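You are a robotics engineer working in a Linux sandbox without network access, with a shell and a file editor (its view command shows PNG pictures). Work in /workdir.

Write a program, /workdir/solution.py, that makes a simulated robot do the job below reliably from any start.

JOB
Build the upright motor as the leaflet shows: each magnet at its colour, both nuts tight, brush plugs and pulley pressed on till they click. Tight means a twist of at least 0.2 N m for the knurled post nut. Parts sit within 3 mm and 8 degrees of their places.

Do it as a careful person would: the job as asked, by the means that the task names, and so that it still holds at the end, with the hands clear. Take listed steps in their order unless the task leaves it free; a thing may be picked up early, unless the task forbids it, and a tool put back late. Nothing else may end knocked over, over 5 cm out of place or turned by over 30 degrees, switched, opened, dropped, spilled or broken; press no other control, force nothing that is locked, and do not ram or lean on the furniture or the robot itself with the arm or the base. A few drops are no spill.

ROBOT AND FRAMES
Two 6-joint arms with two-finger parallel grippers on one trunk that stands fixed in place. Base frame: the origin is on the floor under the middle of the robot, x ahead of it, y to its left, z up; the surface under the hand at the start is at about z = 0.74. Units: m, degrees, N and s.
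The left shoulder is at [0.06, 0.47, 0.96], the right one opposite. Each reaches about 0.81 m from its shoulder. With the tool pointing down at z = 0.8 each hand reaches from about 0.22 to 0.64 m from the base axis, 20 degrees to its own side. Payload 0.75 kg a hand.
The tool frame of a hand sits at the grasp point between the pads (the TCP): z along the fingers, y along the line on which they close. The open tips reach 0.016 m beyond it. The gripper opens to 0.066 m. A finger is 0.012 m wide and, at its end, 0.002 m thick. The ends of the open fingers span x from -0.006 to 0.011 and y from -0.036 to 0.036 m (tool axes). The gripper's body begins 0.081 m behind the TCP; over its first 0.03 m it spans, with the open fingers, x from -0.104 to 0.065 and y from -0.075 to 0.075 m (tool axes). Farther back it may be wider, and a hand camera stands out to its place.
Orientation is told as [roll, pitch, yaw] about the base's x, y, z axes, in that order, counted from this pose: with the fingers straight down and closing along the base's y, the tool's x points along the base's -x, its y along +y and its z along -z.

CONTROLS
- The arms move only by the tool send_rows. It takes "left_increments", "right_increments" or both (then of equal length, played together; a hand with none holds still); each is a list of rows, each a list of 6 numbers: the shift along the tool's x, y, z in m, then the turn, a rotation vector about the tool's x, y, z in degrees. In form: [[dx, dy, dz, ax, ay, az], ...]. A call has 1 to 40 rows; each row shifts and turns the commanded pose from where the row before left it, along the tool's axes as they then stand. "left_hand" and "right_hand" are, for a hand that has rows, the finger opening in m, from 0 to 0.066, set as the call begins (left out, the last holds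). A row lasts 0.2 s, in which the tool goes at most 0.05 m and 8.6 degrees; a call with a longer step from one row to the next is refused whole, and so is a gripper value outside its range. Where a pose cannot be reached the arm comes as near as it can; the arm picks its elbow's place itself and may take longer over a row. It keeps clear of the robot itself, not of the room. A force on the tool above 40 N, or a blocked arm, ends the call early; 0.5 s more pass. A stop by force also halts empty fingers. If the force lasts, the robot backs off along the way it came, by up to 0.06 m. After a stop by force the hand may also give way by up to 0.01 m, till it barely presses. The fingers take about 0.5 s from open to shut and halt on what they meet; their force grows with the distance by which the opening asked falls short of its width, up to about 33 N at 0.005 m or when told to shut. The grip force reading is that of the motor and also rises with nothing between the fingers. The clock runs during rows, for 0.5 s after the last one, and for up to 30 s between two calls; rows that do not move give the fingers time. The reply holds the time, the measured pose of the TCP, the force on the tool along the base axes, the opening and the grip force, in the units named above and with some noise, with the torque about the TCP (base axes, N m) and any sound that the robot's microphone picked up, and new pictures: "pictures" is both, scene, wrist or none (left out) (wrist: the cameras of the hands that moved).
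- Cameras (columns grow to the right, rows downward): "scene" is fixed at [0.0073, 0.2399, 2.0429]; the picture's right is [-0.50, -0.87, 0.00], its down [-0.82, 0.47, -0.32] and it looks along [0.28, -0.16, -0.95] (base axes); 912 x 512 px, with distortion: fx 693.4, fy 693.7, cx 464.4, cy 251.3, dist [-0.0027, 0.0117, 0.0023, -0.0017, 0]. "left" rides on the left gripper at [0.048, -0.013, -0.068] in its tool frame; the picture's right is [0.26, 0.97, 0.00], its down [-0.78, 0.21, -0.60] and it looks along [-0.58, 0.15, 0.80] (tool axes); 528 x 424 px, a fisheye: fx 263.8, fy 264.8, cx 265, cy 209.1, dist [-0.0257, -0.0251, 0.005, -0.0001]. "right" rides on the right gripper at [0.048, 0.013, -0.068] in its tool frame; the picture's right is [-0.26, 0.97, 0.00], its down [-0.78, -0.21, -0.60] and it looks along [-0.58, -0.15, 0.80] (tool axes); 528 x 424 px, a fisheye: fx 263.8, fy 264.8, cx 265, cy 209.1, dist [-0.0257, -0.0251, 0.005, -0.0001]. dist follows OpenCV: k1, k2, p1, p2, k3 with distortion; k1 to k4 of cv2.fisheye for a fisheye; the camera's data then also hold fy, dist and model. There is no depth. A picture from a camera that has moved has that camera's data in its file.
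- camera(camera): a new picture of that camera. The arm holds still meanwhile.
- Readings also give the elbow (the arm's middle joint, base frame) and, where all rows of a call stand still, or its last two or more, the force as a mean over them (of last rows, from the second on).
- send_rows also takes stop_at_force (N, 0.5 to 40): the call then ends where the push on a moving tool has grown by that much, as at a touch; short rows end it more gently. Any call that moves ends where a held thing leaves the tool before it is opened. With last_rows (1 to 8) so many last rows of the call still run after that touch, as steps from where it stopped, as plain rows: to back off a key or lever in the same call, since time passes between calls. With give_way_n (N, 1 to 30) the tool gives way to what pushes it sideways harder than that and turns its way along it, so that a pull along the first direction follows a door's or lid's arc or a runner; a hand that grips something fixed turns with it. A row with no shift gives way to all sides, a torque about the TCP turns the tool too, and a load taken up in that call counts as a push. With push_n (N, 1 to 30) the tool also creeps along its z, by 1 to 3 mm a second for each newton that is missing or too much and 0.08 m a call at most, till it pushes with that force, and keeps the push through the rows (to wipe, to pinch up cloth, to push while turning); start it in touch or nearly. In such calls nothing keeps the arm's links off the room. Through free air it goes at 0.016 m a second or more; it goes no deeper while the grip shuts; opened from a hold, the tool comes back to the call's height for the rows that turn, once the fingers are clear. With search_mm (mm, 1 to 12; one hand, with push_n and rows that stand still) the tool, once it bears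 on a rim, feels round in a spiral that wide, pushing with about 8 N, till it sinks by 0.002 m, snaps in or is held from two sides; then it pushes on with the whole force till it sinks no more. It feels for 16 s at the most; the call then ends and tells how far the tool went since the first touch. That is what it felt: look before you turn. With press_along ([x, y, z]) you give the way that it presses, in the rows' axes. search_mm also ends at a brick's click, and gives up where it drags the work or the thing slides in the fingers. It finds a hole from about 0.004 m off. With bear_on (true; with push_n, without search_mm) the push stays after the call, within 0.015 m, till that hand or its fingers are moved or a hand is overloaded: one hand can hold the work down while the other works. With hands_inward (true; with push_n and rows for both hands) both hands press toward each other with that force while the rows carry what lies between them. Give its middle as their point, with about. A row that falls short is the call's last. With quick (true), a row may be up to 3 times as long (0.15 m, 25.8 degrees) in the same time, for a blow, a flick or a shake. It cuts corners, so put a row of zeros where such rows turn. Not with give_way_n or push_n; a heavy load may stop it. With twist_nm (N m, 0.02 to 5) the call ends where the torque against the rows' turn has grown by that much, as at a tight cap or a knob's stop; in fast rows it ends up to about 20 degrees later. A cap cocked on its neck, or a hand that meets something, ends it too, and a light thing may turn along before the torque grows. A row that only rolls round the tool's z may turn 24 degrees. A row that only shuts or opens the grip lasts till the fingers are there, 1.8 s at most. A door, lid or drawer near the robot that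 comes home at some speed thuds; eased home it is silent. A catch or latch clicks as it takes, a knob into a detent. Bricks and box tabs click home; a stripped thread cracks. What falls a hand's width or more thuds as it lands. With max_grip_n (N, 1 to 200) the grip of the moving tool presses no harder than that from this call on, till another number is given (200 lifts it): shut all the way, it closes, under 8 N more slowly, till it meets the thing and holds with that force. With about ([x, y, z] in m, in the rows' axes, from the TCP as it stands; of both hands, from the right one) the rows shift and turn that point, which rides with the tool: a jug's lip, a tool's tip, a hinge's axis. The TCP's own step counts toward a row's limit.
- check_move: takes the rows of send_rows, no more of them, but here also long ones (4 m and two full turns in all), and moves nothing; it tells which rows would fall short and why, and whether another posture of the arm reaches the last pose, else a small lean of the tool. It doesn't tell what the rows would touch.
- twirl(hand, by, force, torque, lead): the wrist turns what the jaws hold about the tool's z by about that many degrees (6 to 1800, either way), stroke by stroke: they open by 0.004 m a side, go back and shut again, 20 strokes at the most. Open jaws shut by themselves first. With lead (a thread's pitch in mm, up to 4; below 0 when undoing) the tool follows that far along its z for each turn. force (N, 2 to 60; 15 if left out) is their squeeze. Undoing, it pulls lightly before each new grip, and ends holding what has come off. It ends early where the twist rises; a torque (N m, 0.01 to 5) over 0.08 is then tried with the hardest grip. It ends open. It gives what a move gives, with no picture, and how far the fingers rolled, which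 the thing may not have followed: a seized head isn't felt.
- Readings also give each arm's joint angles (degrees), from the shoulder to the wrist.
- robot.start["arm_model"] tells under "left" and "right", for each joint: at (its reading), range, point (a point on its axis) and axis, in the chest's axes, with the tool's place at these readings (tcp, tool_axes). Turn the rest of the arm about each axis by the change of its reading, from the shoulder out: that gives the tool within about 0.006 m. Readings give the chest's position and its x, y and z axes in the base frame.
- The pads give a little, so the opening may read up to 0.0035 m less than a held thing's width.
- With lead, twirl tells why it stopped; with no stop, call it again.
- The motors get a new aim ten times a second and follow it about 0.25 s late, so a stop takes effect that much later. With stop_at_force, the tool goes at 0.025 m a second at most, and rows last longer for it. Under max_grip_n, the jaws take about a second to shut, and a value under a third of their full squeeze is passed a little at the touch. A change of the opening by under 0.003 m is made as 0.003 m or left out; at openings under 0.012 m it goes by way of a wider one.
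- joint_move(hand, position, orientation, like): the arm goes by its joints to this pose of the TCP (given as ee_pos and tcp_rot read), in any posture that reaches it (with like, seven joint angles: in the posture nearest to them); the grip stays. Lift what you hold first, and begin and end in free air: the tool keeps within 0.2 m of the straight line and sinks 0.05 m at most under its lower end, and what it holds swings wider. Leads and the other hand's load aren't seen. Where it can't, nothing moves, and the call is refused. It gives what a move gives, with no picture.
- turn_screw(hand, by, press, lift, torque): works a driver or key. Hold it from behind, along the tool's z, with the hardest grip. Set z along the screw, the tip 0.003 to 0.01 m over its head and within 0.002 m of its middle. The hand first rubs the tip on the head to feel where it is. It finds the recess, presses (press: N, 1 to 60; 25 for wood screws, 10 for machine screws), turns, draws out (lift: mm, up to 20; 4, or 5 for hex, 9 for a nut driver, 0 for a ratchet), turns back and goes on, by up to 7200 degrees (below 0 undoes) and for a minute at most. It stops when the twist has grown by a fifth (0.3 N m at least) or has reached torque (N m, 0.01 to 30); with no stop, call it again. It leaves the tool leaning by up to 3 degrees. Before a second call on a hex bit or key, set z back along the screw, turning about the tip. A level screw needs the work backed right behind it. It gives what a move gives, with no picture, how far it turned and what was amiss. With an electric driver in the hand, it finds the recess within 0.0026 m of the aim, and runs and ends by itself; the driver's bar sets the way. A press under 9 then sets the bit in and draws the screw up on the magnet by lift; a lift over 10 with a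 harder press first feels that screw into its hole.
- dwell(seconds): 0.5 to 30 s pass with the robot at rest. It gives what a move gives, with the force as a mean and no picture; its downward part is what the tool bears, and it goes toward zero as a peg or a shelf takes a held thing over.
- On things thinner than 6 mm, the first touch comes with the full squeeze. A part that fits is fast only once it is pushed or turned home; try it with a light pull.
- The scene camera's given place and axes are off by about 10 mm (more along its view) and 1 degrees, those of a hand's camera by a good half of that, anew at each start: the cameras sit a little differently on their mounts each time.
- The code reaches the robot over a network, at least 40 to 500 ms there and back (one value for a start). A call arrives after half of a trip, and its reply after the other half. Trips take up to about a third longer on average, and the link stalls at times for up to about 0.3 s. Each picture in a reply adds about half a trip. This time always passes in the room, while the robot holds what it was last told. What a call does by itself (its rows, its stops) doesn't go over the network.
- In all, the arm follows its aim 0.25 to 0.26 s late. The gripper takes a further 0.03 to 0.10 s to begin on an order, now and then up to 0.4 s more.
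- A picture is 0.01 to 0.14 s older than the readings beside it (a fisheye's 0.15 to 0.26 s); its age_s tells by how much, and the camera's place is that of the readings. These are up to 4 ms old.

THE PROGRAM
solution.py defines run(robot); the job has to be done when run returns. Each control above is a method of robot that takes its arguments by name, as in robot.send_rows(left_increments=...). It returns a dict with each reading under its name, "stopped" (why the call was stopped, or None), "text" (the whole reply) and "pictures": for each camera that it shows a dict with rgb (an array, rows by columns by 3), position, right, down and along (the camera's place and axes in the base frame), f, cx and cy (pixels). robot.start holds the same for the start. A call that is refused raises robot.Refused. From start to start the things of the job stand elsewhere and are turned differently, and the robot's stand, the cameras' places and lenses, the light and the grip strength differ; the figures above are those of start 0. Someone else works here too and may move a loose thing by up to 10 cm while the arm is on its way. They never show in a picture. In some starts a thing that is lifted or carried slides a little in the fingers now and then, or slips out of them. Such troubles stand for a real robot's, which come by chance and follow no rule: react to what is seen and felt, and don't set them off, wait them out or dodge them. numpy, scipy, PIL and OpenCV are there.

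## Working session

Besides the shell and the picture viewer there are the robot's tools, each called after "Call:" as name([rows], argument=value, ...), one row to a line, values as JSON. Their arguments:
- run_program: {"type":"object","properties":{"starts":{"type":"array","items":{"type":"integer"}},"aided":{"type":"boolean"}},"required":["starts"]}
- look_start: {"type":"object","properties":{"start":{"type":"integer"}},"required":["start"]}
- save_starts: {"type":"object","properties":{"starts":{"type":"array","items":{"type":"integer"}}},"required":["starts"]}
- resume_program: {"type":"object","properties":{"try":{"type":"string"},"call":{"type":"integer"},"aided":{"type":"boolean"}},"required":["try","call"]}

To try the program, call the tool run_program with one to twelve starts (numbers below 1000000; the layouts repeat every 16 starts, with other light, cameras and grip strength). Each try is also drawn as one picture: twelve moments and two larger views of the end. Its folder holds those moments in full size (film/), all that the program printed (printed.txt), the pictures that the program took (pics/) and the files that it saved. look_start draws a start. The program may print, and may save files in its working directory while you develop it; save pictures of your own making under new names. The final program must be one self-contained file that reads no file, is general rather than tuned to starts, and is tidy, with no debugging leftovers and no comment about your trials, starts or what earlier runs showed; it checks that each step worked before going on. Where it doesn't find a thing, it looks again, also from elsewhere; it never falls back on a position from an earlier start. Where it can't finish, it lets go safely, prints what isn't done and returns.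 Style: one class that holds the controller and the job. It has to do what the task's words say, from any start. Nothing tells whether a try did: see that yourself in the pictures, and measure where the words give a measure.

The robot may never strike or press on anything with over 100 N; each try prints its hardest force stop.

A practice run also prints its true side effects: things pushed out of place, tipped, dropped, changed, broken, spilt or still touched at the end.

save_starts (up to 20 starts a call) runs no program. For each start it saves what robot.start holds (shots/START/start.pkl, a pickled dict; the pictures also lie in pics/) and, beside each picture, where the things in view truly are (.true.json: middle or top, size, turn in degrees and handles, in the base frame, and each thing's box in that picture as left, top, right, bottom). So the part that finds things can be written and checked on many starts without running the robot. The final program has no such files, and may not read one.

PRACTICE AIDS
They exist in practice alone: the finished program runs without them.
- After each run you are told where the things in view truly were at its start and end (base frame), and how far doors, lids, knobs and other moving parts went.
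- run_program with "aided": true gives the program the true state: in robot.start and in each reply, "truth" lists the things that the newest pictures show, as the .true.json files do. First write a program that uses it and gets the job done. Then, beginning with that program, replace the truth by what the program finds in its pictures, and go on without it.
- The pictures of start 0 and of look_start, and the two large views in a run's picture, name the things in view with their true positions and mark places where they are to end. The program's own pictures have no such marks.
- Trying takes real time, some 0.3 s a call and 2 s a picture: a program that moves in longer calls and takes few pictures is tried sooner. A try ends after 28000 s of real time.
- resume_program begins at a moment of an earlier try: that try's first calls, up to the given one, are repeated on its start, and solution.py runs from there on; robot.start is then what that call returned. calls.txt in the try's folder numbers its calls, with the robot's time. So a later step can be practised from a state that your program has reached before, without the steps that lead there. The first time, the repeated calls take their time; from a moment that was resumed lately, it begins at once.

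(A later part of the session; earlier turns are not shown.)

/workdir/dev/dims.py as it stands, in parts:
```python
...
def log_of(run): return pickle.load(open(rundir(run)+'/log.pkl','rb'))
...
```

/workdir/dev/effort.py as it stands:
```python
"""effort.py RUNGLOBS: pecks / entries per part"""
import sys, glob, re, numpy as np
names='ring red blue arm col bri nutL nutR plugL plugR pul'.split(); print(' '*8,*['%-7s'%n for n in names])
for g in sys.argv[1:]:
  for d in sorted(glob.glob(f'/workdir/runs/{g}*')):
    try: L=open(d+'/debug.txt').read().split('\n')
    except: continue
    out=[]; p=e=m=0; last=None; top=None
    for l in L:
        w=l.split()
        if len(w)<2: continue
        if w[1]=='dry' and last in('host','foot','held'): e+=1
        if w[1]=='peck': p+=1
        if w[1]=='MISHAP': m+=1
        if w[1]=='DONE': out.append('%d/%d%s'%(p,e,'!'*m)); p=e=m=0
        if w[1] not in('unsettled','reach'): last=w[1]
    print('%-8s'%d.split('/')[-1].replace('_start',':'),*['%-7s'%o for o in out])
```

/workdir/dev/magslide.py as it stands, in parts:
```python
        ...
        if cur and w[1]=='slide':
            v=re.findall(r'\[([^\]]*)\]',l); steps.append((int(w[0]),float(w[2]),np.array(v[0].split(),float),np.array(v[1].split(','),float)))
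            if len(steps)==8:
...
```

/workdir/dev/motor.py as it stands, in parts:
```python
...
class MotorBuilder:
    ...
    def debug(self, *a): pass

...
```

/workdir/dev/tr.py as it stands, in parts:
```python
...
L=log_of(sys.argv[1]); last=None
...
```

Call:
run_program(starts=[216,217,218,219,220,221,222,223], aided=true)

```text
start 216: the program ran to its end; ended at 1734 s after 594 calls; force stops 0; side effects: none; picture: runs/049_start216/film.png
truly, at the start (base frame, m): steel yoke ring middle [0.409, 0.143, 0.756], turned -75.0 degrees; red magnet middle [0.318, 0.187, 0.759], turned 162.0 degrees; blue magnet middle [0.29, 0.12, 0.759], turned -140.0 degrees; copper armature middle [0.326, -0.274, 0.789], turned -118.0 degrees; white thrust collar middle [0.319, -0.211, 0.744], turned 79.0 degrees; brown bearing bridge middle [0.534, 0.1, 0.744], turned -73.0 degrees; knurled post nut middle [0.273, -0.207, 0.746], turned -55.0 degrees; knurled post nut middle [0.255, -0.136, 0.746], turned -110.0 degrees; black brush plug middle [0.46, 0.052, 0.746], turned 172.0 degrees; black brush plug middle [0.451, -0.183, 0.746], turned 53.0 degrees; yellow drive pulley middle [0.384, -0.23, 0.746], turned -81.0 degrees; motor foot middle [0.4, -0.04, 0.786], turned -90.0 degrees; drilled parts block middle [0.535, -0.14, 0.751], turned -90.0 degrees; blue mailer right inner wall middle [0.377, 0.286, 0.741], turned to 0.0 degrees (shut 90.0, open 0.0); blue mailer right wall top middle [0.377, 0.32, 0.741], turned to 0.0 degrees (shut 90.0, open 0.0)
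truly, at the end (base frame, m): steel yoke ring middle [0.4, -0.04, 0.77], turned 102.0 degrees; red magnet middle [0.4, -0.022, 0.776], turned 86.0 degrees; blue magnet middle [0.4, -0.059, 0.776], turned -90.0 degrees; copper armature middle [0.4, -0.04, 0.804], turned -71.0 degrees; brown bearing bridge middle [0.399, -0.041, 0.819], turned -89.0 degrees; knurled post nut middle [0.399, -0.087, 0.829], turned -59.0 degrees; knurled post nut middle [0.399, 0.005, 0.829], turned -172.0 degrees; black brush plug middle [0.399, -0.026, 0.822], turned -105.0 degrees; black brush plug middle [0.4, -0.055, 0.822], turned 106.0 degrees; yellow drive pulley middle [0.4, -0.04, 0.846], turned -50.0 degrees; blue mailer right front ear middle [0.285, 0.363, 0.741], turned to -0.0 degrees (shut 90.0, open 0.0); blue mailer front wall middle [0.284, 0.495, 0.741], turned to 0.0 degrees (shut 90.0, open 0.0); blue mailer right outer wall middle [0.377, 0.355, 0.741], turned to 0.0 degrees (shut 90.0, open 0.0); blue mailer middle [0.377, 0.495, 0.741], turned -90.0 degrees; blue mailer right wall top middle [0.377, 0.32, 0.741], turned to 0.0 degrees (shut 90.0, open 0.0); blue mailer right inner wall middle [0.377, 0.286, 0.741], turned to 0.0 degrees (shut 90.0, open 0.0)
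truly, parts that move: blue mailer right inner wall turns from 90 (shut) to 0 (open) degrees: 0 at the start, 0 to 0 on the way, 0 at the end; blue mailer right wall top turns from 90 (shut) to 0 (open) degrees: 0 at the start, 0 to 0 on the way, 0 at the end; blue mailer right outer wall turns from 90 (shut) to 0 (open) degrees: 0 at the start, 0 to 0 on the way, 0 at the end; blue mailer right front ear turns from 90 (shut) to 0 (open) degrees: -0 at the start, -0 to -0 on the way, -0 at the end; blue mailer right back ear turns from 90 (shut) to 0 (open) degrees: 0 at the start, 0 to 0 on the way, 0 at the end; blue mailer front wall turns from 90 (shut) to 0 (open) degrees: 0 at the start, 0 to 0 on the way, 0 at the end; blue mailer right lid wing turns from 90 (shut) to 0 (open) degrees: 0 at the start, 0 to 0 on the way, 0 at the end
ring: the ring is not where it was
The motor is built.
time 1734.2 calls 595

start 217: the program ran to its end; ended at 1481 s after 560 calls; force stops 0; side effects: none; picture: runs/049_start217/film.png
truly, at the start (base frame, m): steel yoke ring middle [0.413, 0.035, 0.756], turned -66.0 degrees; red magnet middle [0.321, 0.116, 0.759], turned 63.0 degrees; blue magnet middle [0.295, -0.019, 0.759], turned 26.0 degrees; copper armature middle [0.357, -0.229, 0.789], turned -50.0 degrees; white thrust collar middle [0.295, -0.169, 0.744], turned -121.0 degrees; brown bearing bridge middle [0.572, 0.007, 0.744], turned -50.0 degrees; knurled post nut middle [0.311, -0.116, 0.746], turned -106.0 degrees; knurled post nut middle [0.385, -0.298, 0.746], turned -3.0 degrees; black brush plug middle [0.478, -0.191, 0.746], turned -141.0 degrees; black brush plug middle [0.468, -0.315, 0.746], turned -63.0 degrees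; yellow drive pulley middle [0.429, -0.247, 0.746], turned 14.0 degrees; motor foot middle [0.45, -0.09, 0.786], turned -90.0 degrees; blue mailer right inner wall middle [0.427, 0.236, 0.741], turned to 0.0 degrees (shut 90.0, open 0.0); drilled parts block middle [0.585, -0.19, 0.751], turned -90.0 degrees; blue mailer right wall top middle [0.427, 0.27, 0.741], turned to 0.0 degrees (shut 90.0, open 0.0); blue mailer right front ear middle [0.335, 0.313, 0.741], turned to -0.0 degrees (shut 90.0, open 0.0)
truly, at the end (base frame, m): steel yoke ring middle [0.445, -0.091, 0.77], turned -78.0 degrees; red magnet middle [0.445, -0.072, 0.776], turned 90.0 degrees; blue magnet middle [0.447, -0.109, 0.776], turned -83.0 degrees; copper armature middle [0.445, -0.091, 0.804], turned -20.0 degrees; white thrust collar middle [0.445, -0.091, 0.81], turned -149.0 degrees; brown bearing bridge middle [0.445, -0.091, 0.819], turned -87.0 degrees; knurled post nut middle [0.447, -0.137, 0.829], turned -128.0 degrees; knurled post nut middle [0.442, -0.045, 0.829], turned -34.0 degrees; black brush plug middle [0.445, -0.077, 0.822], turned -104.0 degrees; black brush plug middle [0.446, -0.106, 0.822], turned -88.0 degrees; yellow drive pulley middle [0.445, -0.091, 0.846], turned 32.0 degrees; blue mailer front wall middle [0.334, 0.445, 0.741], turned to 0.0 degrees (shut 90.0, open 0.0); blue mailer right front ear middle [0.335, 0.313, 0.741], turned to -0.0 degrees (shut 90.0, open 0.0); blue mailer middle [0.427, 0.445, 0.741], turned -90.0 degrees; blue mailer left front ear middle [0.335, 0.577, 0.741], turned to -0.0 degrees (shut 90.0, open 0.0); blue mailer right outer wall middle [0.427, 0.305, 0.741], turned to 0.0 degrees (shut 90.0, open 0.0)
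truly, parts that move: blue mailer right inner wall turns from 90 (shut) to 0 (open) degrees: 0 at the start, 0 to 0 on the way, 0 at the end; blue mailer right wall top turns from 90 (shut) to 0 (open) degrees: 0 at the start, 0 to 0 on the way, 0 at the end; blue mailer right front ear turns from 90 (shut) to 0 (open) degrees: -0 at the start, -0 to -0 on the way, -0 at the end; blue mailer right outer wall turns from 90 (shut) to 0 (open) degrees: 0 at the start, 0 to 0 on the way, 0 at the end; blue mailer front wall turns from 90 (shut) to 0 (open) degrees: 0 at the start, 0 to 0 on the way, 0 at the end; blue mailer left front ear turns from 90 (shut) to 0 (open) degrees: -0 at the start, -0 to -0 on the way, -0 at the end; blue mailer right back ear turns from 90 (shut) to 0 (open) degrees: 0 at the start, 0 to 0 on the way, 0 at the end; blue mailer right lid wing turns from 90 (shut) to 0 (open) degrees: 0 at the start, 0 to 0 on the way, 0 at the end
The motor is built.
time 1481.2 calls 561

start 218: the program ran to its end; ended at 1576 s after 554 calls; force stops 0; side effects: none; picture: runs/049_start218/film.png
truly, at the start (base frame, m): steel yoke ring middle [0.546, 0.088, 0.756], turned 78.0 degrees; red magnet middle [0.361, 0.14, 0.759], turned 66.0 degrees; blue magnet middle [0.262, 0.144, 0.759], turned 158.0 degrees; copper armature middle [0.42, -0.129, 0.789], turned -120.0 degrees; white thrust collar middle [0.319, 0.019, 0.744], turned 106.0 degrees; brown bearing bridge middle [0.44, 0.197, 0.744], turned 168.0 degrees; knurled post nut middle [0.359, -0.154, 0.746], turned 122.0 degrees; knurled post nut middle [0.306, -0.105, 0.746], turned 169.0 degrees; black brush plug middle [0.572, -0.176, 0.746], turned -122.0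 degrees; black brush plug middle [0.476, -0.107, 0.746], turned -117.0 degrees; yellow drive pulley middle [0.484, -0.188, 0.746], turned 92.0 degrees; motor foot middle [0.4, 0.01, 0.786], turned -90.0 degrees; drilled parts block middle [0.535, -0.09, 0.751], turned -90.0 degrees; blue mailer right inner wall middle [0.377, 0.336, 0.741], turned to 0.0 degrees (shut 90.0, open 0.0); blue mailer right wall top middle [0.377, 0.37, 0.741], turned to 0.0 degrees (shut 90.0, open 0.0); blue mailer right outer wall middle [0.377, 0.405, 0.741], turned to 0.0 degrees (shut 90.0, open 0.0)
truly, at the end (base frame, m): steel yoke ring middle [0.399, 0.01, 0.77], turned 63.0 degrees; red magnet middle [0.399, 0.028, 0.776], turned 89.0 degrees; blue magnet middle [0.399, -0.009, 0.776], turned -86.0 degrees; copper armature middle [0.398, 0.01, 0.804], turned -93.0 degrees; brown bearing bridge middle [0.399, 0.01, 0.819], turned 90.0 degrees; knurled post nut middle [0.398, 0.056, 0.829], turned -168.0 degrees; knurled post nut middle [0.399, -0.036, 0.829], turned 148.0 degrees; black brush plug middle [0.399, -0.005, 0.822], turned 77.0 degrees; black brush plug middle [0.399, 0.024, 0.822], turned -76.0 degrees; yellow drive pulley middle [0.398, 0.01, 0.846], turned 168.0 degrees; blue mailer right front ear middle [0.285, 0.413, 0.741], turned to -0.0 degrees (shut 90.0, open 0.0); blue mailer right outer wall middle [0.377, 0.405, 0.741], turned to 0.0 degrees (shut 90.0, open 0.0); blue mailer right wall top middle [0.377, 0.37, 0.741], turned to 0.0 degrees (shut 90.0, open 0.0); blue mailer right inner wall middle [0.377, 0.336, 0.741], turned to 0.0 degrees (shut 90.0, open 0.0); blue mailer front wall middle [0.284, 0.545, 0.741], turned to 0.0 degrees (shut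 90.0, open 0.0); blue mailer middle [0.377, 0.545, 0.741], turned -90.0 degrees
truly, parts that move: blue mailer right inner wall turns from 90 (shut) to 0 (open) degrees: 0 at the start, 0 to 0 on the way, 0 at the end; blue mailer right wall top turns from 90 (shut) to 0 (open) degrees: 0 at the start, 0 to 0 on the way, 0 at the end; blue mailer right outer wall turns from 90 (shut) to 0 (open) degrees: 0 at the start, 0 to 0 on the way, 0 at the end; blue mailer right front ear turns from 90 (shut) to 0 (open) degrees: -0 at the start, -0 to -0 on the way, -0 at the end; blue mailer right back ear turns from 90 (shut) to 0 (open) degrees: 0 at the start, 0 to 0 on the way, 0 at the end; blue mailer front wall turns from 90 (shut) to 0 (open) degrees: 0 at the start, 0 to 0 on the way, 0 at the end; blue mailer right lid wing turns from 90 (shut) to 0 (open) degrees: 0 at the start, 0 to 0 on the way, 0 at the end
left plug: the left plug is not where it was
The motor is built.
time 1576.2 calls 555

start 219: the program ran to its end; ended at 1684 s after 578 calls; force stops 0; side effects: none; picture: runs/049_start219/film.png
truly, at the start (base frame, m): steel yoke ring middle [0.603, 0.085, 0.756], turned 129.0 degrees; red magnet middle [0.378, 0.295, 0.759], turned -155.0 degrees; blue magnet middle [0.307, 0.132, 0.759], turned 86.0 degrees; copper armature middle [0.345, -0.036, 0.789], turned 137.0 degrees; white thrust collar middle [0.321, 0.205, 0.744], turned 12.0 degrees; brown bearing bridge middle [0.417, 0.231, 0.744], turned -164.0 degrees; knurled post nut middle [0.364, 0.12, 0.746], turned 50.0 degrees; knurled post nut middle [0.31, -0.127, 0.746], turned 152.0 degrees; black brush plug middle [0.488, -0.074, 0.746], turned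 -166.0 degrees; black brush plug middle [0.438, -0.15, 0.746], turned 13.0 degrees; yellow drive pulley middle [0.365, -0.041, 0.746], turned 64.0 degrees; motor foot middle [0.45, 0.06, 0.786], turned -90.0 degrees; blue mailer right inner wall middle [0.427, 0.386, 0.741], turned to 0.0 degrees (shut 90.0, open 0.0); blue mailer right wall top middle [0.427, 0.42, 0.741], turned to 0.0 degrees (shut 90.0, open 0.0); blue mailer right outer wall middle [0.427, 0.455, 0.741], turned to 0.0 degrees (shut 90.0, open 0.0); blue mailer right front ear middle [0.335, 0.463, 0.741], turned to -0.0 degrees (shut 90.0, open 0.0)
truly, at the end (base frame, m): steel yoke ring middle [0.441, 0.058, 0.77], turned 63.0 degrees; red magnet middle [0.444, 0.076, 0.776], turned 82.0 degrees; blue magnet middle [0.44, 0.039, 0.776], turned -95.0 degrees; copper armature middle [0.441, 0.058, 0.804], turned 107.0 degrees; brown bearing bridge middle [0.442, 0.057, 0.819], turned 83.0 degrees; knurled post nut middle [0.447, 0.103, 0.829], turned 52.0 degrees; knurled post nut middle [0.436, 0.012, 0.829], turned 156.0 degrees; black brush plug middle [0.444, 0.072, 0.822], turned -107.0 degrees; black brush plug middle [0.44, 0.043, 0.822], turned 99.0 degrees; yellow drive pulley middle [0.441, 0.058, 0.846], turned 13.0 degrees; blue mailer right front ear middle [0.335, 0.463, 0.741], turned to -0.0 degrees (shut 90.0, open 0.0); blue mailer right wall top middle [0.427, 0.42, 0.741], turned to 0.0 degrees (shut 90.0, open 0.0); blue mailer right inner wall middle [0.427, 0.386, 0.741], turned to 0.0 degrees (shut 90.0, open 0.0); blue mailer right outer wall middle [0.427, 0.455, 0.741], turned to 0.0 degrees (shut 90.0, open 0.0); blue mailer front wall middle [0.334, 0.595, 0.741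], turned to 0.0 degrees (shut 90.0, open 0.0); blue mailer middle [0.427, 0.595, 0.741], turned -90.0 degrees
truly, parts that move: blue mailer right inner wall turns from 90 (shut) to 0 (open) degrees: 0 at the start, 0 to 0 on the way, 0 at the end; blue mailer right wall top turns from 90 (shut) to 0 (open) degrees: 0 at the start, 0 to 0 on the way, 0 at the end; blue mailer right outer wall turns from 90 (shut) to 0 (open) degrees: 0 at the start, 0 to 0 on the way, 0 at the end; blue mailer right front ear turns from 90 (shut) to 0 (open) degrees: -0 at the start, -0 to -0 on the way, -0 at the end; blue mailer front wall turns from 90 (shut) to 0 (open) degrees: 0 at the start, 0 to 0 on the way, 0 at the end; blue mailer right back ear turns from 90 (shut) to 0 (open) degrees: 0 at the start, 0 to 0 on the way, 0 at the end; blue mailer right lid wing turns from 90 (shut) to 0 (open) degrees: 0 at the start, 0 to 0 on the way, 0 at the end
ring: the ring is not between the fingers any more
The motor is built.
time 1683.9 calls 579

start 220: the program ran to its end; ended at 1751 s after 658 calls; force stops 0; side effects: none; picture: runs/049_start220/film.png
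truly, at the start (base frame, m): steel yoke ring middle [0.541, 0.241, 0.756], turned -108.0 degrees; red magnet middle [0.392, 0.115, 0.759], turned -14.0 degrees; blue magnet middle [0.312, -0.136, 0.759], turned -79.0 degrees; copper armature middle [0.478, 0.114, 0.789], turned -38.0 degrees; white thrust collar middle [0.29, -0.212, 0.744], turned 1.0 degrees; brown bearing bridge middle [0.577, 0.056, 0.744], turned -115.0 degrees; knurled post nut middle [0.489, -0.192, 0.746], turned 13.0 degrees; knurled post nut middle [0.347, -0.236, 0.746], turned -175.0 degrees; black brush plug middle [0.661, -0.253, 0.746], turned -118.0 degrees; black brush plug middle [0.54, -0.253, 0.746], turned -159.0 degrees; yellow drive pulley middle [0.464, -0.241, 0.746], turned -115.0 degrees; drilled parts block middle [0.585, -0.14, 0.751], turned -90.0 degrees; motor foot middle [0.45, -0.04, 0.786], turned -90.0 degrees; yellow panel plug middle [0.59, -0.602, 0.746], turned -90.0 degrees; blue mailer right inner wall middle [0.427, 0.286, 0.741], turned to 0.0 degrees (shut 90.0, open 0.0); leaflet middle [0.758, -0.005, 0.873], turned -90.0 degrees
truly, at the end (base frame, m): steel yoke ring middle [0.448, -0.04, 0.77], turned -170.0 degrees; blue magnet middle [0.449, -0.059, 0.776], turned -83.0 degrees; copper armature middle [0.448, -0.04, 0.804], turned -37.0 degrees; brown bearing bridge middle [0.448, -0.039, 0.819], turned -89.0 degrees; knurled post nut middle [0.449, -0.086, 0.829], turned 7.0 degrees; knurled post nut middle [0.447, 0.006, 0.829], turned 111.0 degrees; black brush plug middle [0.449, -0.054, 0.822], turned 68.0 degrees; black brush plug middle [0.448, -0.025, 0.822], turned -75.0 degrees; yellow drive pulley middle [0.448, -0.04, 0.846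], turned -71.0 degrees; blue mailer right front ear middle [0.335, 0.363, 0.741], turned to -0.0 degrees (shut 90.0, open 0.0); blue mailer front wall middle [0.334, 0.495, 0.741], turned to 0.0 degrees (shut 90.0, open 0.0); blue mailer right outer wall middle [0.427, 0.355, 0.741], turned to 0.0 degrees (shut 90.0, open 0.0); blue mailer middle [0.427, 0.495, 0.741], turned -90.0 degrees; blue mailer right wall top middle [0.427, 0.32, 0.741], turned to 0.0 degrees (shut 90.0, open 0.0); blue mailer right inner wall middle [0.427, 0.286, 0.741], turned to 0.0 degrees (shut 90.0, open 0.0); blue mailer right back ear middle [0.519, 0.363, 0.741], turned to 0.0 degrees (shut 90.0, open 0.0)
truly, parts that move: blue mailer right inner wall turns from 90 (shut) to 0 (open) degrees: 0 at the start, 0 to 0 on the way, 0 at the end; blue mailer right front ear turns from 90 (shut) to 0 (open) degrees: -0 at the start, -0 to -0 on the way, -0 at the end; blue mailer right wall top turns from 90 (shut) to 0 (open) degrees: 0 at the start, 0 to 0 on the way, 0 at the end; blue mailer right outer wall turns from 90 (shut) to 0 (open) degrees: 0 at the start, 0 to 0 on the way, 0 at the end; blue mailer front wall turns from 90 (shut) to 0 (open) degrees: 0 at the start, 0 to 0 on the way, 0 at the end; blue mailer right back ear turns from 90 (shut) to 0 (open) degrees: 0 at the start, 0 to 0 on the way, 0 at the end; blue mailer right lid wing turns from 90 (shut) to 0 (open) degrees: 0 at the start, 0 to 0 on the way, 0 at the end
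ring: the ring is not where it was
The motor is built.
time 1750.6 calls 659

start 221: the program ran to its end; ended at 1818 s after 692 calls; force stops 0; side effects: none; picture: runs/049_start221/film.png
truly, at the start (base frame, m): steel yoke ring middle [0.481, 0.305, 0.756], turned 70.0 degrees; red magnet middle [0.411, 0.301, 0.759], turned -25.0 degrees; blue magnet middle [0.383, 0.246, 0.759], turned 140.0 degrees; copper armature middle [0.442, 0.219, 0.789], turned 11.0 degrees; white thrust collar middle [0.434, 0.006, 0.744], turned -47.0 degrees; brown bearing bridge middle [0.636, 0.235, 0.744], turned -106.0 degrees; knurled post nut middle [0.408, 0.079, 0.746], turned -29.0 degrees; knurled post nut middle [0.426, -0.046, 0.746], turned -65.0 degrees; black brush plug middle [0.492, 0.002, 0.746], turned -137.0 degrees; black brush plug middle [0.662, -0.088, 0.746], turned -25.0 degrees; yellow drive pulley middle [0.506, -0.063, 0.746], turned -150.0 degrees; blue mailer right inner wall middle [0.477, 0.436, 0.741], turned to 0.0 degrees (shut 90.0, open 0.0); blue mailer right wall top middle [0.477, 0.47, 0.741], turned to 0.0 degrees (shut 90.0, open 0.0); blue mailer right outer wall middle [0.477, 0.505, 0.741], turned to 0.0 degrees (shut 90.0, open 0.0); blue mailer right front ear middle [0.385, 0.513, 0.741], turned to -0.0 degrees (shut 90.0, open 0.0); blue mailer right back ear middle [0.569, 0.513, 0.741], turned to 0.0 degrees (shut 90.0, open 0.0)
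truly, at the end (base frame, m): steel yoke ring middle [0.495, 0.107, 0.77], turned 24.0 degrees; red magnet middle [0.496, 0.126, 0.776], turned 83.0 degrees; blue magnet middle [0.494, 0.089, 0.776], turned -96.0 degrees; copper armature middle [0.495, 0.107, 0.804], turned -52.0 degrees; brown bearing bridge middle [0.495, 0.107, 0.819], turned 85.0 degrees; knurled post nut middle [0.492, 0.061, 0.829], turned -53.0 degrees; knurled post nut middle [0.499, 0.153, 0.829], turned -11.0 degrees; black brush plug middle [0.496, 0.122, 0.822], turned 104.0 degrees; black brush plug middle [0.493, 0.093, 0.822], turned 112.0 degrees; yellow drive pulley middle [0.495, 0.107, 0.846], turned -171.0 degrees; blue mailer right front ear middle [0.385, 0.513, 0.741], turned to -0.0 degrees (shut 90.0, open 0.0); blue mailer right inner wall middle [0.477, 0.436, 0.741], turned to 0.0 degrees (shut 90.0, open 0.0); blue mailer right wall top middle [0.477, 0.47, 0.741], turned to 0.0 degrees (shut 90.0, open 0.0); blue mailer right outer wall middle [0.477, 0.505, 0.741], turned to 0.0 degrees (shut 90.0, open 0.0); blue mailer front wall middle [0.384, 0.645, 0.741], turned to 0.0 degrees (shut 90.0, open 0.0); blue mailer right back ear middle [0.569, 0.513, 0.741], turned to 0.0 degrees (shut 90.0, open 0.0)
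truly, parts that move: blue mailer right inner wall turns from 90 (shut) to 0 (open) degrees: 0 at the start, 0 to 0 on the way, 0 at the end; blue mailer right wall top turns from 90 (shut) to 0 (open) degrees: 0 at the start, 0 to 0 on the way, 0 at the end; blue mailer right outer wall turns from 90 (shut) to 0 (open) degrees: 0 at the start, 0 to 0 on the way, 0 at the end; blue mailer right front ear turns from 90 (shut) to 0 (open) degrees: -0 at the start, -0 to -0 on the way, -0 at the end; blue mailer right back ear turns from 90 (shut) to 0 (open) degrees: 0 at the start, 0 to 0 on the way, 0 at the end; blue mailer front wall turns from 90 (shut) to 0 (open) degrees: 0 at the start, 0 to 0 on the way, 0 at the end; blue mailer right lid wing turns from 90 (shut) to 0 (open) degrees: 0 at the start, 0 to 0 on the way, 0 at the end
red magnet: the red magnet has turned between the fingers
bridge: the bridge was not gripped well
The motor is built.
time 1818.0 calls 693

start 222: the program ran to its end; ended at 1925 s after 689 calls; force stops 0; side effects: none; picture: runs/049_start222/film.png
truly, at the start (base frame, m): steel yoke ring middle [0.307, 0.088, 0.756], turned 74.0 degrees; red magnet middle [0.418, 0.125, 0.759], turned 68.0 degrees; blue magnet middle [0.382, 0.036, 0.759], turned -123.0 degrees; copper armature middle [0.526, -0.023, 0.789], turned -37.0 degrees; white thrust collar middle [0.335, -0.189, 0.744], turned 72.0 degrees; brown bearing bridge middle [0.553, 0.091, 0.744], turned 136.0 degrees; knurled post nut middle [0.25, -0.129, 0.746], turned 21.0 degrees; knurled post nut middle [0.31, -0.308, 0.746], turned -162.0 degrees; black brush plug middle [0.542, -0.154, 0.761], turned 87.0 degrees; black brush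 plug middle [0.479, -0.171, 0.746], turned 69.0 degrees; yellow drive pulley middle [0.398, -0.284, 0.746], turned -41.0 degrees; motor foot middle [0.4, -0.09, 0.786], turned -90.0 degrees; blue mailer right inner wall middle [0.377, 0.236, 0.741], turned to 0.0 degrees (shut 90.0, open 0.0); blue mailer right wall top middle [0.377, 0.27, 0.741], turned to 0.0 degrees (shut 90.0, open 0.0); drilled parts block middle [0.543, -0.14, 0.751], turned -93.0 degrees; blue mailer right outer wall middle [0.377, 0.305, 0.741], turned to 0.0 degrees (shut 90.0, open 0.0)
truly, at the end (base frame, m): steel yoke ring middle [0.397, -0.09, 0.77], turned 62.0 degrees; red magnet middle [0.397, -0.07, 0.776], turned 87.0 degrees; blue magnet middle [0.396, -0.109, 0.776], turned -88.0 degrees; copper armature middle [0.397, -0.09, 0.804], turned -62.0 degrees; brown bearing bridge middle [0.397, -0.09, 0.819], turned 91.0 degrees; knurled post nut middle [0.396, -0.044, 0.829], turned -6.0 degrees; knurled post nut middle [0.399, -0.136, 0.829], turned -153.0 degrees; black brush plug middle [0.398, -0.105, 0.822], turned 133.0 degrees; black brush plug middle [0.397, -0.076, 0.822], turned -77.0 degrees; yellow drive pulley middle [0.397, -0.09, 0.846], turned -26.0 degrees; blue mailer front wall middle [0.284, 0.445, 0.741], turned to 0.0 degrees (shut 90.0, open 0.0); blue mailer middle [0.377, 0.445, 0.741], turned -90.0 degrees; blue mailer right front ear middle [0.285, 0.313, 0.741], turned to -0.0 degrees (shut 90.0, open 0.0); blue mailer right outer wall middle [0.377, 0.305, 0.741], turned to 0.0 degrees (shut 90.0, open 0.0); blue mailer left front ear middle [0.285, 0.577, 0.741], turned to -0.0 degrees (shut 90.0, open 0.0); blue mailer right wall top middle [0.377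, 0.27, 0.741], turned to 0.0 degrees (shut 90.0, open 0.0)
truly, parts that move: blue mailer right inner wall turns from 90 (shut) to 0 (open) degrees: 0 at the start, 0 to 0 on the way, 0 at the end; blue mailer right wall top turns from 90 (shut) to 0 (open) degrees: 0 at the start, 0 to 0 on the way, 0 at the end; blue mailer right outer wall turns from 90 (shut) to 0 (open) degrees: 0 at the start, 0 to 0 on the way, 0 at the end; blue mailer right front ear turns from 90 (shut) to 0 (open) degrees: -0 at the start, -0 to -0 on the way, -0 at the end; blue mailer front wall turns from 90 (shut) to 0 (open) degrees: 0 at the start, 0 to 0 on the way, 0 at the end; blue mailer left front ear turns from 90 (shut) to 0 (open) degrees: -0 at the start, -0 to -0 on the way, -0 at the end; blue mailer right back ear turns from 90 (shut) to 0 (open) degrees: 0 at the start, 0 to 0 on the way, 0 at the end; blue mailer right lid wing turns from 90 (shut) to 0 (open) degrees: 0 at the start, 0 to 0 on the way, 0 at the end
armature: the armature has turned between the fingers
armature: the armature is not where it was
left nut: the fingers have slipped off the left nut
The motor is built.
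time 1925.0 calls 690

start 223: the program ran to its end; ended at 1735 s after 697 calls; force stops 0; side effects: none; picture: runs/049_start223/film.png
truly, at the start (base frame, m): steel yoke ring middle [0.464, 0.195, 0.756], turned -67.0 degrees; red magnet middle [0.441, 0.276, 0.759], turned 73.0 degrees; blue magnet middle [0.303, 0.107, 0.759], turned -97.0 degrees; copper armature middle [0.498, -0.129, 0.789], turned 131.0 degrees; white thrust collar middle [0.388, 0.289, 0.744], turned -5.0 degrees; brown bearing bridge middle [0.535, 0.179, 0.744], turned -89.0 degrees; knurled post nut middle [0.3, -0.019, 0.746], turned 62.0 degrees; knurled post nut middle [0.321, -0.11, 0.746], turned -96.0 degrees; black brush plug middle [0.571, 0.081, 0.746], turned 94.0 degrees; black brush plug middle [0.521, -0.036, 0.746], turned -21.0 degrees; yellow drive pulley middle [0.448, -0.063, 0.746], turned -48.0 degrees; motor foot middle [0.45, 0.06, 0.786], turned -90.0 degrees; blue mailer right inner wall middle [0.427, 0.386, 0.741], turned to 0.0 degrees (shut 90.0, open 0.0); blue mailer right wall top middle [0.427, 0.42, 0.741], turned to 0.0 degrees (shut 90.0, open 0.0); blue mailer right outer wall middle [0.427, 0.455, 0.741], turned to 0.0 degrees (shut 90.0, open 0.0); blue mailer right front ear middle [0.335, 0.463, 0.741], turned to -0.0 degrees (shut 90.0, open 0.0)
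truly, at the end (base frame, m): steel yoke ring middle [0.444, 0.058, 0.77], turned -109.0 degrees; red magnet middle [0.446, 0.077, 0.776], turned 82.0 degrees; blue magnet middle [0.443, 0.041, 0.776], turned -95.0 degrees; copper armature middle [0.445, 0.058, 0.804], turned -165.0 degrees; brown bearing bridge middle [0.445, 0.058, 0.819], turned -94.0 degrees; knurled post nut middle [0.448, 0.104, 0.829], turned 71.0 degrees; knurled post nut middle [0.441, 0.013, 0.829], turned -109.0 degrees; black brush plug middle [0.444, 0.044, 0.822], turned 74.0 degrees; black brush plug middle [0.446, 0.073, 0.822], turned -79.0 degrees; yellow drive pulley middle [0.445, 0.058, 0.846], turned -82.0 degrees; blue mailer right front ear middle [0.335, 0.463, 0.741], turned to -0.0 degrees (shut 90.0, open 0.0); blue mailer right wall top middle [0.427, 0.42, 0.741], turned to 0.0 degrees (shut 90.0, open 0.0); blue mailer right outer wall middle [0.427, 0.455, 0.741], turned to 0.0 degrees (shut 90.0, open 0.0); blue mailer right inner wall middle [0.427, 0.386, 0.741], turned to 0.0 degrees (shut 90.0, open 0.0); blue mailer front wall middle [0.334, 0.595, 0.741], turned to 0.0 degrees (shut 90.0, open 0.0); blue mailer middle [0.427, 0.595, 0.741], turned -90.0 degrees
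truly, parts that move: blue mailer right inner wall turns from 90 (shut) to 0 (open) degrees: 0 at the start, 0 to 0 on the way, 0 at the end; blue mailer right wall top turns from 90 (shut) to 0 (open) degrees: 0 at the start, 0 to 0 on the way, 0 at the end; blue mailer right outer wall turns from 90 (shut) to 0 (open) degrees: 0 at the start, 0 to 0 on the way, 0 at the end; blue mailer right front ear turns from 90 (shut) to 0 (open) degrees: -0 at the start, -0 to -0 on the way, -0 at the end; blue mailer front wall turns from 90 (shut) to 0 (open) degrees: 0 at the start, 0 to 0 on the way, 0 at the end; blue mailer right back ear turns from 90 (shut) to 0 (open) degrees: 0 at the start, 0 to 0 on the way, 0 at the end; blue mailer right lid wing turns from 90 (shut) to 0 (open) degrees: 0 at the start, 0 to 0 on the way, 0 at the end
red magnet: the red magnet has turned between the fingers
armature: the armature has turned between the fingers
The motor is built.
time 1734.7 calls 698
```

```bash
cd /workdir && cp -r src src_049 && ./py dev/effort.py 049 && grep DONE runs/049_start220/debug.txt | cut -c1-220 | head -4; grep -n MISHAP runs/049_start22[123]/debug.txt | cut -c1-200; cat dev/g; cat dev/tr.py | head -30
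```

```text
         ring    red     blue    arm     col     bri     nutL    nutR    plugL   plugR   pul    
049:216  1/1!    1/1     1/1     11/2    2/1     5/1     1/1     1/1     4/1     2/1     1/1    
049:217  2/1     1/1     1/1     12/2    2/1     3/1     1/1     1/1     3/1     2/1     1/1    
049:218  1/1     1/1     1/1     3/1     2/1     4/1     1/1     1/1     4/1!    1/1     2/1    
049:219  1/1!    1/1     1/1     3/1     2/1     3/1     1/1     2/1     1/1     2/1     1/1    
049:220  1/1!    1/1     1/1     15/3    2/1     12/2    1/1     1/1     1/1     1/1     1/1    
049:221  1/1     1/1!    1/1     4/1     2/1     15/2!   1/1     1/1     2/2     1/1     1/1    
049:222  1/1     1/1     1/1     15/3!!  2/1     4/1     1/1!    1/1     1/1     1/1     1/1    
049:223  1/1     2/2!    1/1     22/5!   2/1     3/1     1/1     1/1     5/1     2/1     1/1    
81 DONE ring t=259 [('steel yok', [450, -40, 770], -167.0, 0), ('brown bea', [577, 56, 744], -115.0, 0), ('motor foo', [450, -40, 786], -90.0, 0)]
127 DONE red magnet t=373 [('red magne', [450, -21, 776], 91.0, 0), ('blue magn', [312, -136, 759], -79.0, 0), ('motor foo', [450, -40, 786], -90.0, 0)]
155 DONE blue magnet t=430 [('red magne', [450, -21, 776], 90.0, 0), ('blue magn', [450, -60, 776], -89.0, 0), ('motor foo', [450, -40, 786], -90.0, 0)]
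219 DONE armature t=594 [('copper ar', [450, -40, 804], -35.0, 0), ('motor foo', [450, -40, 786], -90.0, 0)]
runs/049_start221/debug.txt:85:87 MISHAP the red magnet has turned between the fingers
runs/049_start221/debug.txt:195:235 MISHAP the bridge was not gripped well
runs/049_start222/debug.txt:172:198 MISHAP the armature has turned between the fingers
runs/049_start222/debug.txt:177:210 MISHAP the armature is not where it was
runs/049_start222/debug.txt:350:452 MISHAP the fingers have slipped off the left nut
runs/049_start223/debug.txt:101:100 MISHAP the red magnet has turned between the fingers
runs/049_start223/debug.txt:212:256 MISHAP the armature has turned between the fingers
#!/bin/bash
# g RUN a z [pattern]: debug lines between calls a and z
awk -v a=$2 -v z=$3 '$1>=a && $1<=z' /workdir/runs/$1/debug.txt | grep -v "neighbour\|calibrate" | grep -E "${4:-.}" | sed 's/  */ /g; s/\[ /[/g; s/ \]/]/g; s/stopped in row//; s/; the commanded pose.*//' | cut -c1-${W:-150}
"""tr.py RUN NAME a z: a thing's truth, call by call (only changes)"""
from dims import *
L=log_of(sys.argv[1]); last=None
for n in range(int(sys.argv[3]),min(int(sys.argv[4])+1,len(L))):
    r=L[n]['r']; now=[((np.array(t['centre'])*1e3).round().astype(int).tolist(),t['yaw'],t.get('tilt')) for t in r.get('truth',[]) if sys.argv[2] in t['name'] and 'panel' not in t['name'] and 'centre' in t]
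    if now!=last: print(n,*now,'w %.1f %.1f'%(r['left_gripper_width']*1e3,r['right_gripper_width']*1e3),r.get('heard') or '')
    last=now
```

```bash
cd /workdir && W=190 dev/g 049_start222 150 260; ./py dev/tr.py 049_start222 armature 150 260 | cut -c1-120 | awk 'NR%1==0' | head -70
```

```text
151 foot sup 0.81 n 397 [0.25 0.37 0.23 0.01 0. 0.06]
151 placed sup 0.90 n 65 [-0.02 -0.05 -0.02 -0.11 0.93 1.16]
151 DONE blue magnet t=441 [('red magne', [401, -71, 776], 85.0, 0), ('blue magn', [400, -110, 776], -89.0, 0), ('motor foo', [400, -90, 786], -90.0, 0)]
151 route armature [('r', 1.1), ('r', 1.3)] 25.0 25.01 36
154 rest sup 0.76 n 294 armature [-0. 0.28 0.5 0. -0. 0.]
159 rest sup 0.76 n 325 armature [-0.46 0.15 0.62 0. -0. 0.]
160 at grasp [-0.19 -1.87 -0.08 0.17 0.26 0.04] 0.15 -38.75 62.1 [-1.7, -1.1, 1.8]
161 shut 35.2 31.8 [4.2, 4.2, 4.4]
163 held sup 0.73 n 330 [-1.24 0.2 -0. -0.66 -0.02 2.21] loose [-1.53 -0.25 2.56] slide 0.0 False
167 held sup 0.78 n 328 [3.54 0.01 2.59 0.42 -0.02 -1.34] loose [3.4 -0.36 3.52] slide -4.34 False
167 foot sup 0.80 n 229 [-0.08 -0.18 -0.15 -0.01 -0.02 0.01]
170 held sup 0.80 n 329 [-0.03 -0.17 0. 0.13 -0.02 -0.39] loose [-0.15 -0.48 0.12] slide 0.0 False
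170 foot sup 0.84 n 237 [-0.33 -0.17 0.13 0. 0.01 0.09]
171 dry [0.51 -0.06 6.06]
172 peck 42.65 [0. 0.] [1.23 0.24 -5.77] [1.2, 1.6, 0.9] 35.0
173 lower 26.25 [0.34 -1.47 0.17] [0.4, 1.7, 1.1]
174 dry [0.88 -1.06 2.97]
175 peck 23.25 [0. 0.] [1.35 1.35 0.7] [-2.0, -2.9, 9.7] 35.0
176 peck 23.25 [0. 0.] [-0.13 1.13 0.88] [-1.8, -1.8, 8.6] 35.0
177 peck 23.25 [0. -0.3] [0.09 0.31 0.37] [-1.7, -1.0, 8.3] 35.0
178 peck 23.25 [0. -0.9] [0.76 -1.17 0.07] [-2.5, -2.6, 8.4] 35.0
179 peck 23.25 [-0.3 -0.9] [0.3 -0.71 -0.03] [-2.1, -1.6, 10.0] 35.0
182 held sup 0.84 n 324 [-0.95 0.02 0. 0.12 -8.12 -0.51] loose [-1.05 -0.23 -0.29] slide 0.0 True
182 foot sup 0.76 n 229 [0.23 -0.04 -0.07 0. -0.01 0.02]
185 held sup 0.79 n 325 [-0. -0.11 0. 0.08 0.06 -0.24] loose [-0.1 -0.37 -0.15] slide 0.0 True
185 foot sup 0.84 n 252 [-0.39 -0.11 -0.01 -0. 0.01 -0.12]
186 dry [0.55 -0.31 5.34]
187 peck 42.57 [0. 0.] [0.91 -0.01 -4.86] [0.9, 0.0, 0.5] 35.0
188 lower 26.17 [0.11 -0.65 -0.68] [2.1, 1.0, 0.9]
189 dry [0.64 -0.43 2.52]
190 peck 23.17 [0. 0.] [1.41 2.13 1.19] [-0.8, -1.9, 9.1] 35.0
191 peck 23.17 [0. 0.] [0.23 1.8 1.] [-1.5, -3.7, 9.2] 35.0
192 peck 23.17 [0. -0.3] [0.2 0.83 0.94] [-0.8, -2.2, 10.2] 35.0
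193 peck 23.17 [0. -0.9] [-0.13 -0.56 0.53] [-0.5, -2.4, 10.1] 35.0
194 peck 23.17 [0. -1.8] [-0.73 -0.67 0.42] [-1.7, -1.6, 9.3] 35.0
195 peck 23.17 [0.3 -1.8] [-0.53 -0.77 0.23] [-0.6, -0.4, 8.6] 35.0
198 held sup 0.86 n 317 [-0.85 0.05 0. 0.08 -8.94 0.07] loose [-0.92 -0.17 -0.32] slide 0.0 True
198 MISHAP the armature has turned between the fingers
201 held sup 0.84 n 317 [0.02 -0.01 0. 0.1 -0.1 -0.02] loose [-0.05 -0.21 -0.24] slide 0.0 True
205 set down [2.92 -0.05 1.26 -0.02 -0.57 0.09]
207 route armature [('r', 0.3), ('r', 0.4)] 15.0 14.99 36
210 rest sup 0.00 n 288 armature [-7.32 2.22 0.02 0. -0. 0.]
210 MISHAP the armature is not where it was
220 spotted sup 0.33 n 784 armature 0.24 [-37.59 66.3 57.89] 0.0
220 spotted sup 0.33 n 784 armature 0.24 [-37.59 66.3 57.89] 0.0
230 foot sup 0.87 n 233 [0.31 -0.73 -0.2 -0. -0.02 -0.09]
230 foot sup 0.85 n 333 [0.07 0.34 0.08 -0. -0.01 0.2]
230 foot sup 0.87 n 240 [0.36 -0.29 -0.14 0.01 0. -0.17]
230 foot sup 0.84 n 317 [-0.48 0.16 0.21 0.01 0. 0.1]
230 perched sup 0.23 n 905 armature 0.2 [-15.26 -7.25 74.59] 41.11
232 spot sup 0.83 n 294 right
256 spot sup 0.81 n 275 left
150 ([526, -23, 789], -37.0, 0) w 62.3 62.3 
161 ([528, -23, 789], -37.0, 3) w 62.3 35.2 
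162 ([522, -29, 792], -37.0, 3) w 62.3 35.2 
164 ([398, -89, 890], 10.0, 2) w 62.3 35.0 
165 ([399, -89, 847], 10.0, 2) w 62.3 35.0 
166 ([400, -88, 840], 10.0, 2) w 62.3 35.0 
168 ([400, -89, 838], 9.0, 2) w 62.3 35.0 
169 ([400, -89, 837], 9.0, 1) w 62.3 35.0 
170 ([400, -89, 836], 9.0, 1) w 62.3 35.0 
171 ([400, -89, 837], 9.0, 1) w 62.3 35.0 
172 ([401, -89, 825], 9.0, 1) w 62.3 35.0 
173 ([400, -91, 815], 9.0, 1) w 62.3 35.0 
174 ([399, -91, 815], 9.0, 6) w 62.3 35.0 
175 ([400, -89, 813], 9.0, 5) w 62.3 35.0 
176 ([399, -89, 813], 9.0, 3) w 62.3 35.0 
177 ([399, -90, 813], 9.0, 5) w 62.3 35.0 
178 ([399, -92, 813], 9.0, 6) w 62.3 35.0 
179 ([399, -91, 813], 9.0, 6) w 62.3 35.0 
180 ([400, -93, 852], 9.0, 8) w 62.3 35.0 
181 ([400, -90, 846], 9.0, 8) w 62.3 35.0 
182 ([400, -90, 845], 9.0, 8) w 62.3 35.0 
183 ([400, -89, 838], 9.0, 2) w 62.3 35.0 
184 ([401, -90, 837], 9.0, 0) w 62.3 35.0 
186 ([400, -90, 837], 9.0, 0) w 62.3 35.0 
187 ([401, -89, 826], 9.0, 0) w 62.3 35.0 
188 ([400, -90, 814], 9.0, 0) w 62.3 35.0 
189 ([400, -91, 814], 9.0, 6) w 62.3 35.0 
190 ([400, -89, 813], 9.0, 3) w 62.3 35.0 
191 ([399, -89, 813], 9.0, 3) w 62.3 35.0 
192 ([399, -90, 813], 9.0, 4) w 62.3 35.0 
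193 ([399, -91, 813], 9.0, 6) w 62.3 35.0 
194 ([398, -91, 813], 9.0, 6) w 62.3 35.0 
195 ([399, -91, 813], 9.0, 6) w 62.3 35.0 
196 ([400, -92, 851], 8.0, 9) w 62.3 35.0 
197 ([400, -90, 846], 8.0, 9) w 62.3 35.0 
198 ([400, -91, 845], 8.0, 9) w 62.3 35.0 
199 ([372, 25, 855], -22.0, 1) w 62.3 35.0 
200 ([372, 26, 812], -22.0, 1) w 62.3 35.0 
201 ([372, 25, 812], -22.0, 1) w 62.3 35.0 
202 ([370, 26, 791], -22.0, 1) w 62.3 35.0 
203 ([373, 34, 800], -22.0, 1) w 62.3 35.0 
204 ([372, 31, 797], -22.0, 0) w 62.3 35.0 
205 ([373, 32, 789], -22.0, 1) w 62.3 35.0 
206 ([302, 29, 758], 121.0, 90) w 62.3 62.1 
207 ([254, 110, 758], 119.0, 90) w 62.3 62.1 
```

```bash
cd /workdir && cat > dev/armstat.py <<'EOF'
"""armstat.py RUNGLOBS: armature entries: truth tilt after each step"""
from dims import *
import glob,re
for g in sys.argv[1:]:
  for d in sorted(glob.glob(f'/workdir/runs/{g}*')):
    run=d.split('/')[-1]
    try: L=log_of(run); T=open(d+'/debug.txt').read().split('\n')
    except Exception as e: continue
    on=False; out=[]
    for l in T:
        w=l.split()
        if len(w)<2: continue
        if w[1]=='DONE' and w[2]=='blue': on=True
        if w[1]=='DONE' and w[2]=='armature': break
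        if not on: continue
        n=int(w[0])
        if w[1]=='route': out.append('lean'+w[-2])
        if w[1] in('dry','peck','lower'):
            t=[t for t in L[n]['r'].get('truth',[]) if 'armature' in t['name']]
            v=[float(x) for x in re.findall(r'\[([^\]]*)\]',l)[1 if w[1]=='peck' else 0].split()]
            out.append('%s%s%s'%(w[1][0],t[0].get('tilt',0) if t else '?','*' if w[1]=='peck' and v[2]<-2.3 else ''))
        if w[1]=='foot' and out and out[-1]!='|': out.append('|')
        if w[1]=='MISHAP': out.append('!')
    print(run.replace('_start',':'),' '.join(out))
EOF
./py dev/armstat.py 043 045 048 049 2>&1 | cut -c1-220; ./py dev/tr.py 049_start222 armature 207 300 | cut -c1-100 | head
```

```text
043:130 lean35.0 | d0 p1* l1 d1 p1* l0 |
043:135 lean0.02 | d1 p1* l1 d5 p5 p6 p6 p6 p7 | d1 p0* l0 d5 p5 p5 p5* l5 |
043:137 
043:140 lean25.04 | d0 p0* l0 d3 p4 p5 p8 p8 p4 | d0 p0* l0 d2 p3 p2* l2 |
043:141 lean5.04 | d0 p0* l0 d2 p2 p2* l2 |
043:142 lean25.01 | d1 p1* l1 d3 p3* l2 |
045:150 lean10.01 | d2 p1* l1 d1 p1 p2* l1 |
045:152 lean4.97 | d1 p1* l1 d4 p3 p4 p5* l4 |
045:154 lean10.0 | d0 p1 p1* l1 d2 p2 p5 p5 p3 p6* l5 |
045:155 lean10.0 | d0 p0* l0 d3 p2* l2 |
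045:156 lean25.04 | d0 p0* l0 d3 p3 p4 p5 p6 p6 | d1 p1* l1 d2 p1* l1 |
045:157 lean10.03 | d1 p1* l1 d2 p0 p3* l3 |
045:159 lean25.0 | d0 p0* l0 d2 p3 p6 p5 p5 p8 | d0 d3 p3 p4 p4 | d0 p0* l1 d0 d2 d1 p1* l1 |
045:173 lean10.03 | d1 p1 p1* l1 d2 p1* l0 |
048:208 lean20.02 | d0 p1 p0* l0 d2 p3 p6 p7 p6 p6 | d1 p1* l1 d2 p3 p4* l4 |
048:209 lean30.01 | d1 p1* l1 d3 p5 p3* l2 |
048:210 lean35.01 | d0 p0* l0 d1 p1* l1 |
048:211 lean10.0 ! lean50.0 | d0 p0* l0 d0 p0* l1 |
048:212 lean0.02 | d0 p0* l0 d2 p3 p3* l3 |
048:213 lean5.0 | d0 p1 p1 p2 | d0 p1 p1 p1 | d0 p0* l0 d0 d2 p3 p3* l3 |
048:214 lean10.01 | d0 p0* l0 d3 p3 p5* l4 |
048:215 lean0.02 | d1 p1* l1 d4 p6 p6 p6 p6 p7 | d0 p0* l0 d4 p5 p5 p6 p6 p6 p6 ! lean10.0 | d2 p2* l2 d3 p3 p3 p4 p4 p5* l4 |
049:216 lean5.01 | d0 p0* l0 d4 p4 p5 p5 p6 p7 | d1 p5 p4* l4 d5 p5 p3 p5* l4 |
049:217 lean0.02 | d0 p0* l0 d4 p4 p3 p4 p5 p4 | d0 p0* l0 d1 p2 p3 p4 p5 p5* l5 |
049:218 lean9.97 | d0 p0* l0 d3 p1 p4* l3 |
049:219 lean10.0 | d0 p0* l0 d4 p4 p3* l2 |
049:220 lean25.05 | d0 p0* l0 d2 p3 p6 p7 p8 p7 | d1 p2 p3 p5 | d1 d1 p0 p1 p1 p1* l1 d1 d1 p1 p2* l1 |
049:221 lean10.05 | d1 p2 p2* l1 d4 p4 p1* l1 |
049:222 lean25.01 | d1 p1* l1 d6 p5 p3 p5 p6 p6 | d0 p0* l0 d6 p3 p3 p4 p6 p6 p6 ! lean14.99 ! | lean0.0 lean50.0 | d1 p1* l1 d0 p1* l1 |
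049:223 lean25.0 | d1 p0* l0 d2 p5 p6 p6 p6 p6 | d0 p1* l0 | d5 d3 d2 p2* l2 d6 p9 p9 p9 p10 p10 p10 p11 p9 ! lean29.99 | d0 p1 p1 p1 | d1 p1* l1 d3 p4 p3* l2 |
207 ([254, 110, 758], 119.0, 90) w 62.3 62.1 
284 ([255, 110, 758], 120.0, 90) w 35.2 66.0 
285 ([251, 116, 775], 120.0, 90) w 35.2 66.0 
286 ([251, 116, 776], 120.0, 90) w 35.2 66.0 
287 ([373, 81, 789], -173.0, 89) w 35.2 66.0 
288 ([373, 81, 788], -173.0, 89) w 35.2 66.0 
289 ([371, 85, 766], -171.0, 90) w 35.2 66.0 
290 ([371, 86, 758], -171.0, 90) w 35.2 66.0 
291 ([370, 86, 758], -171.0, 90) w 62.1 66.0 
```

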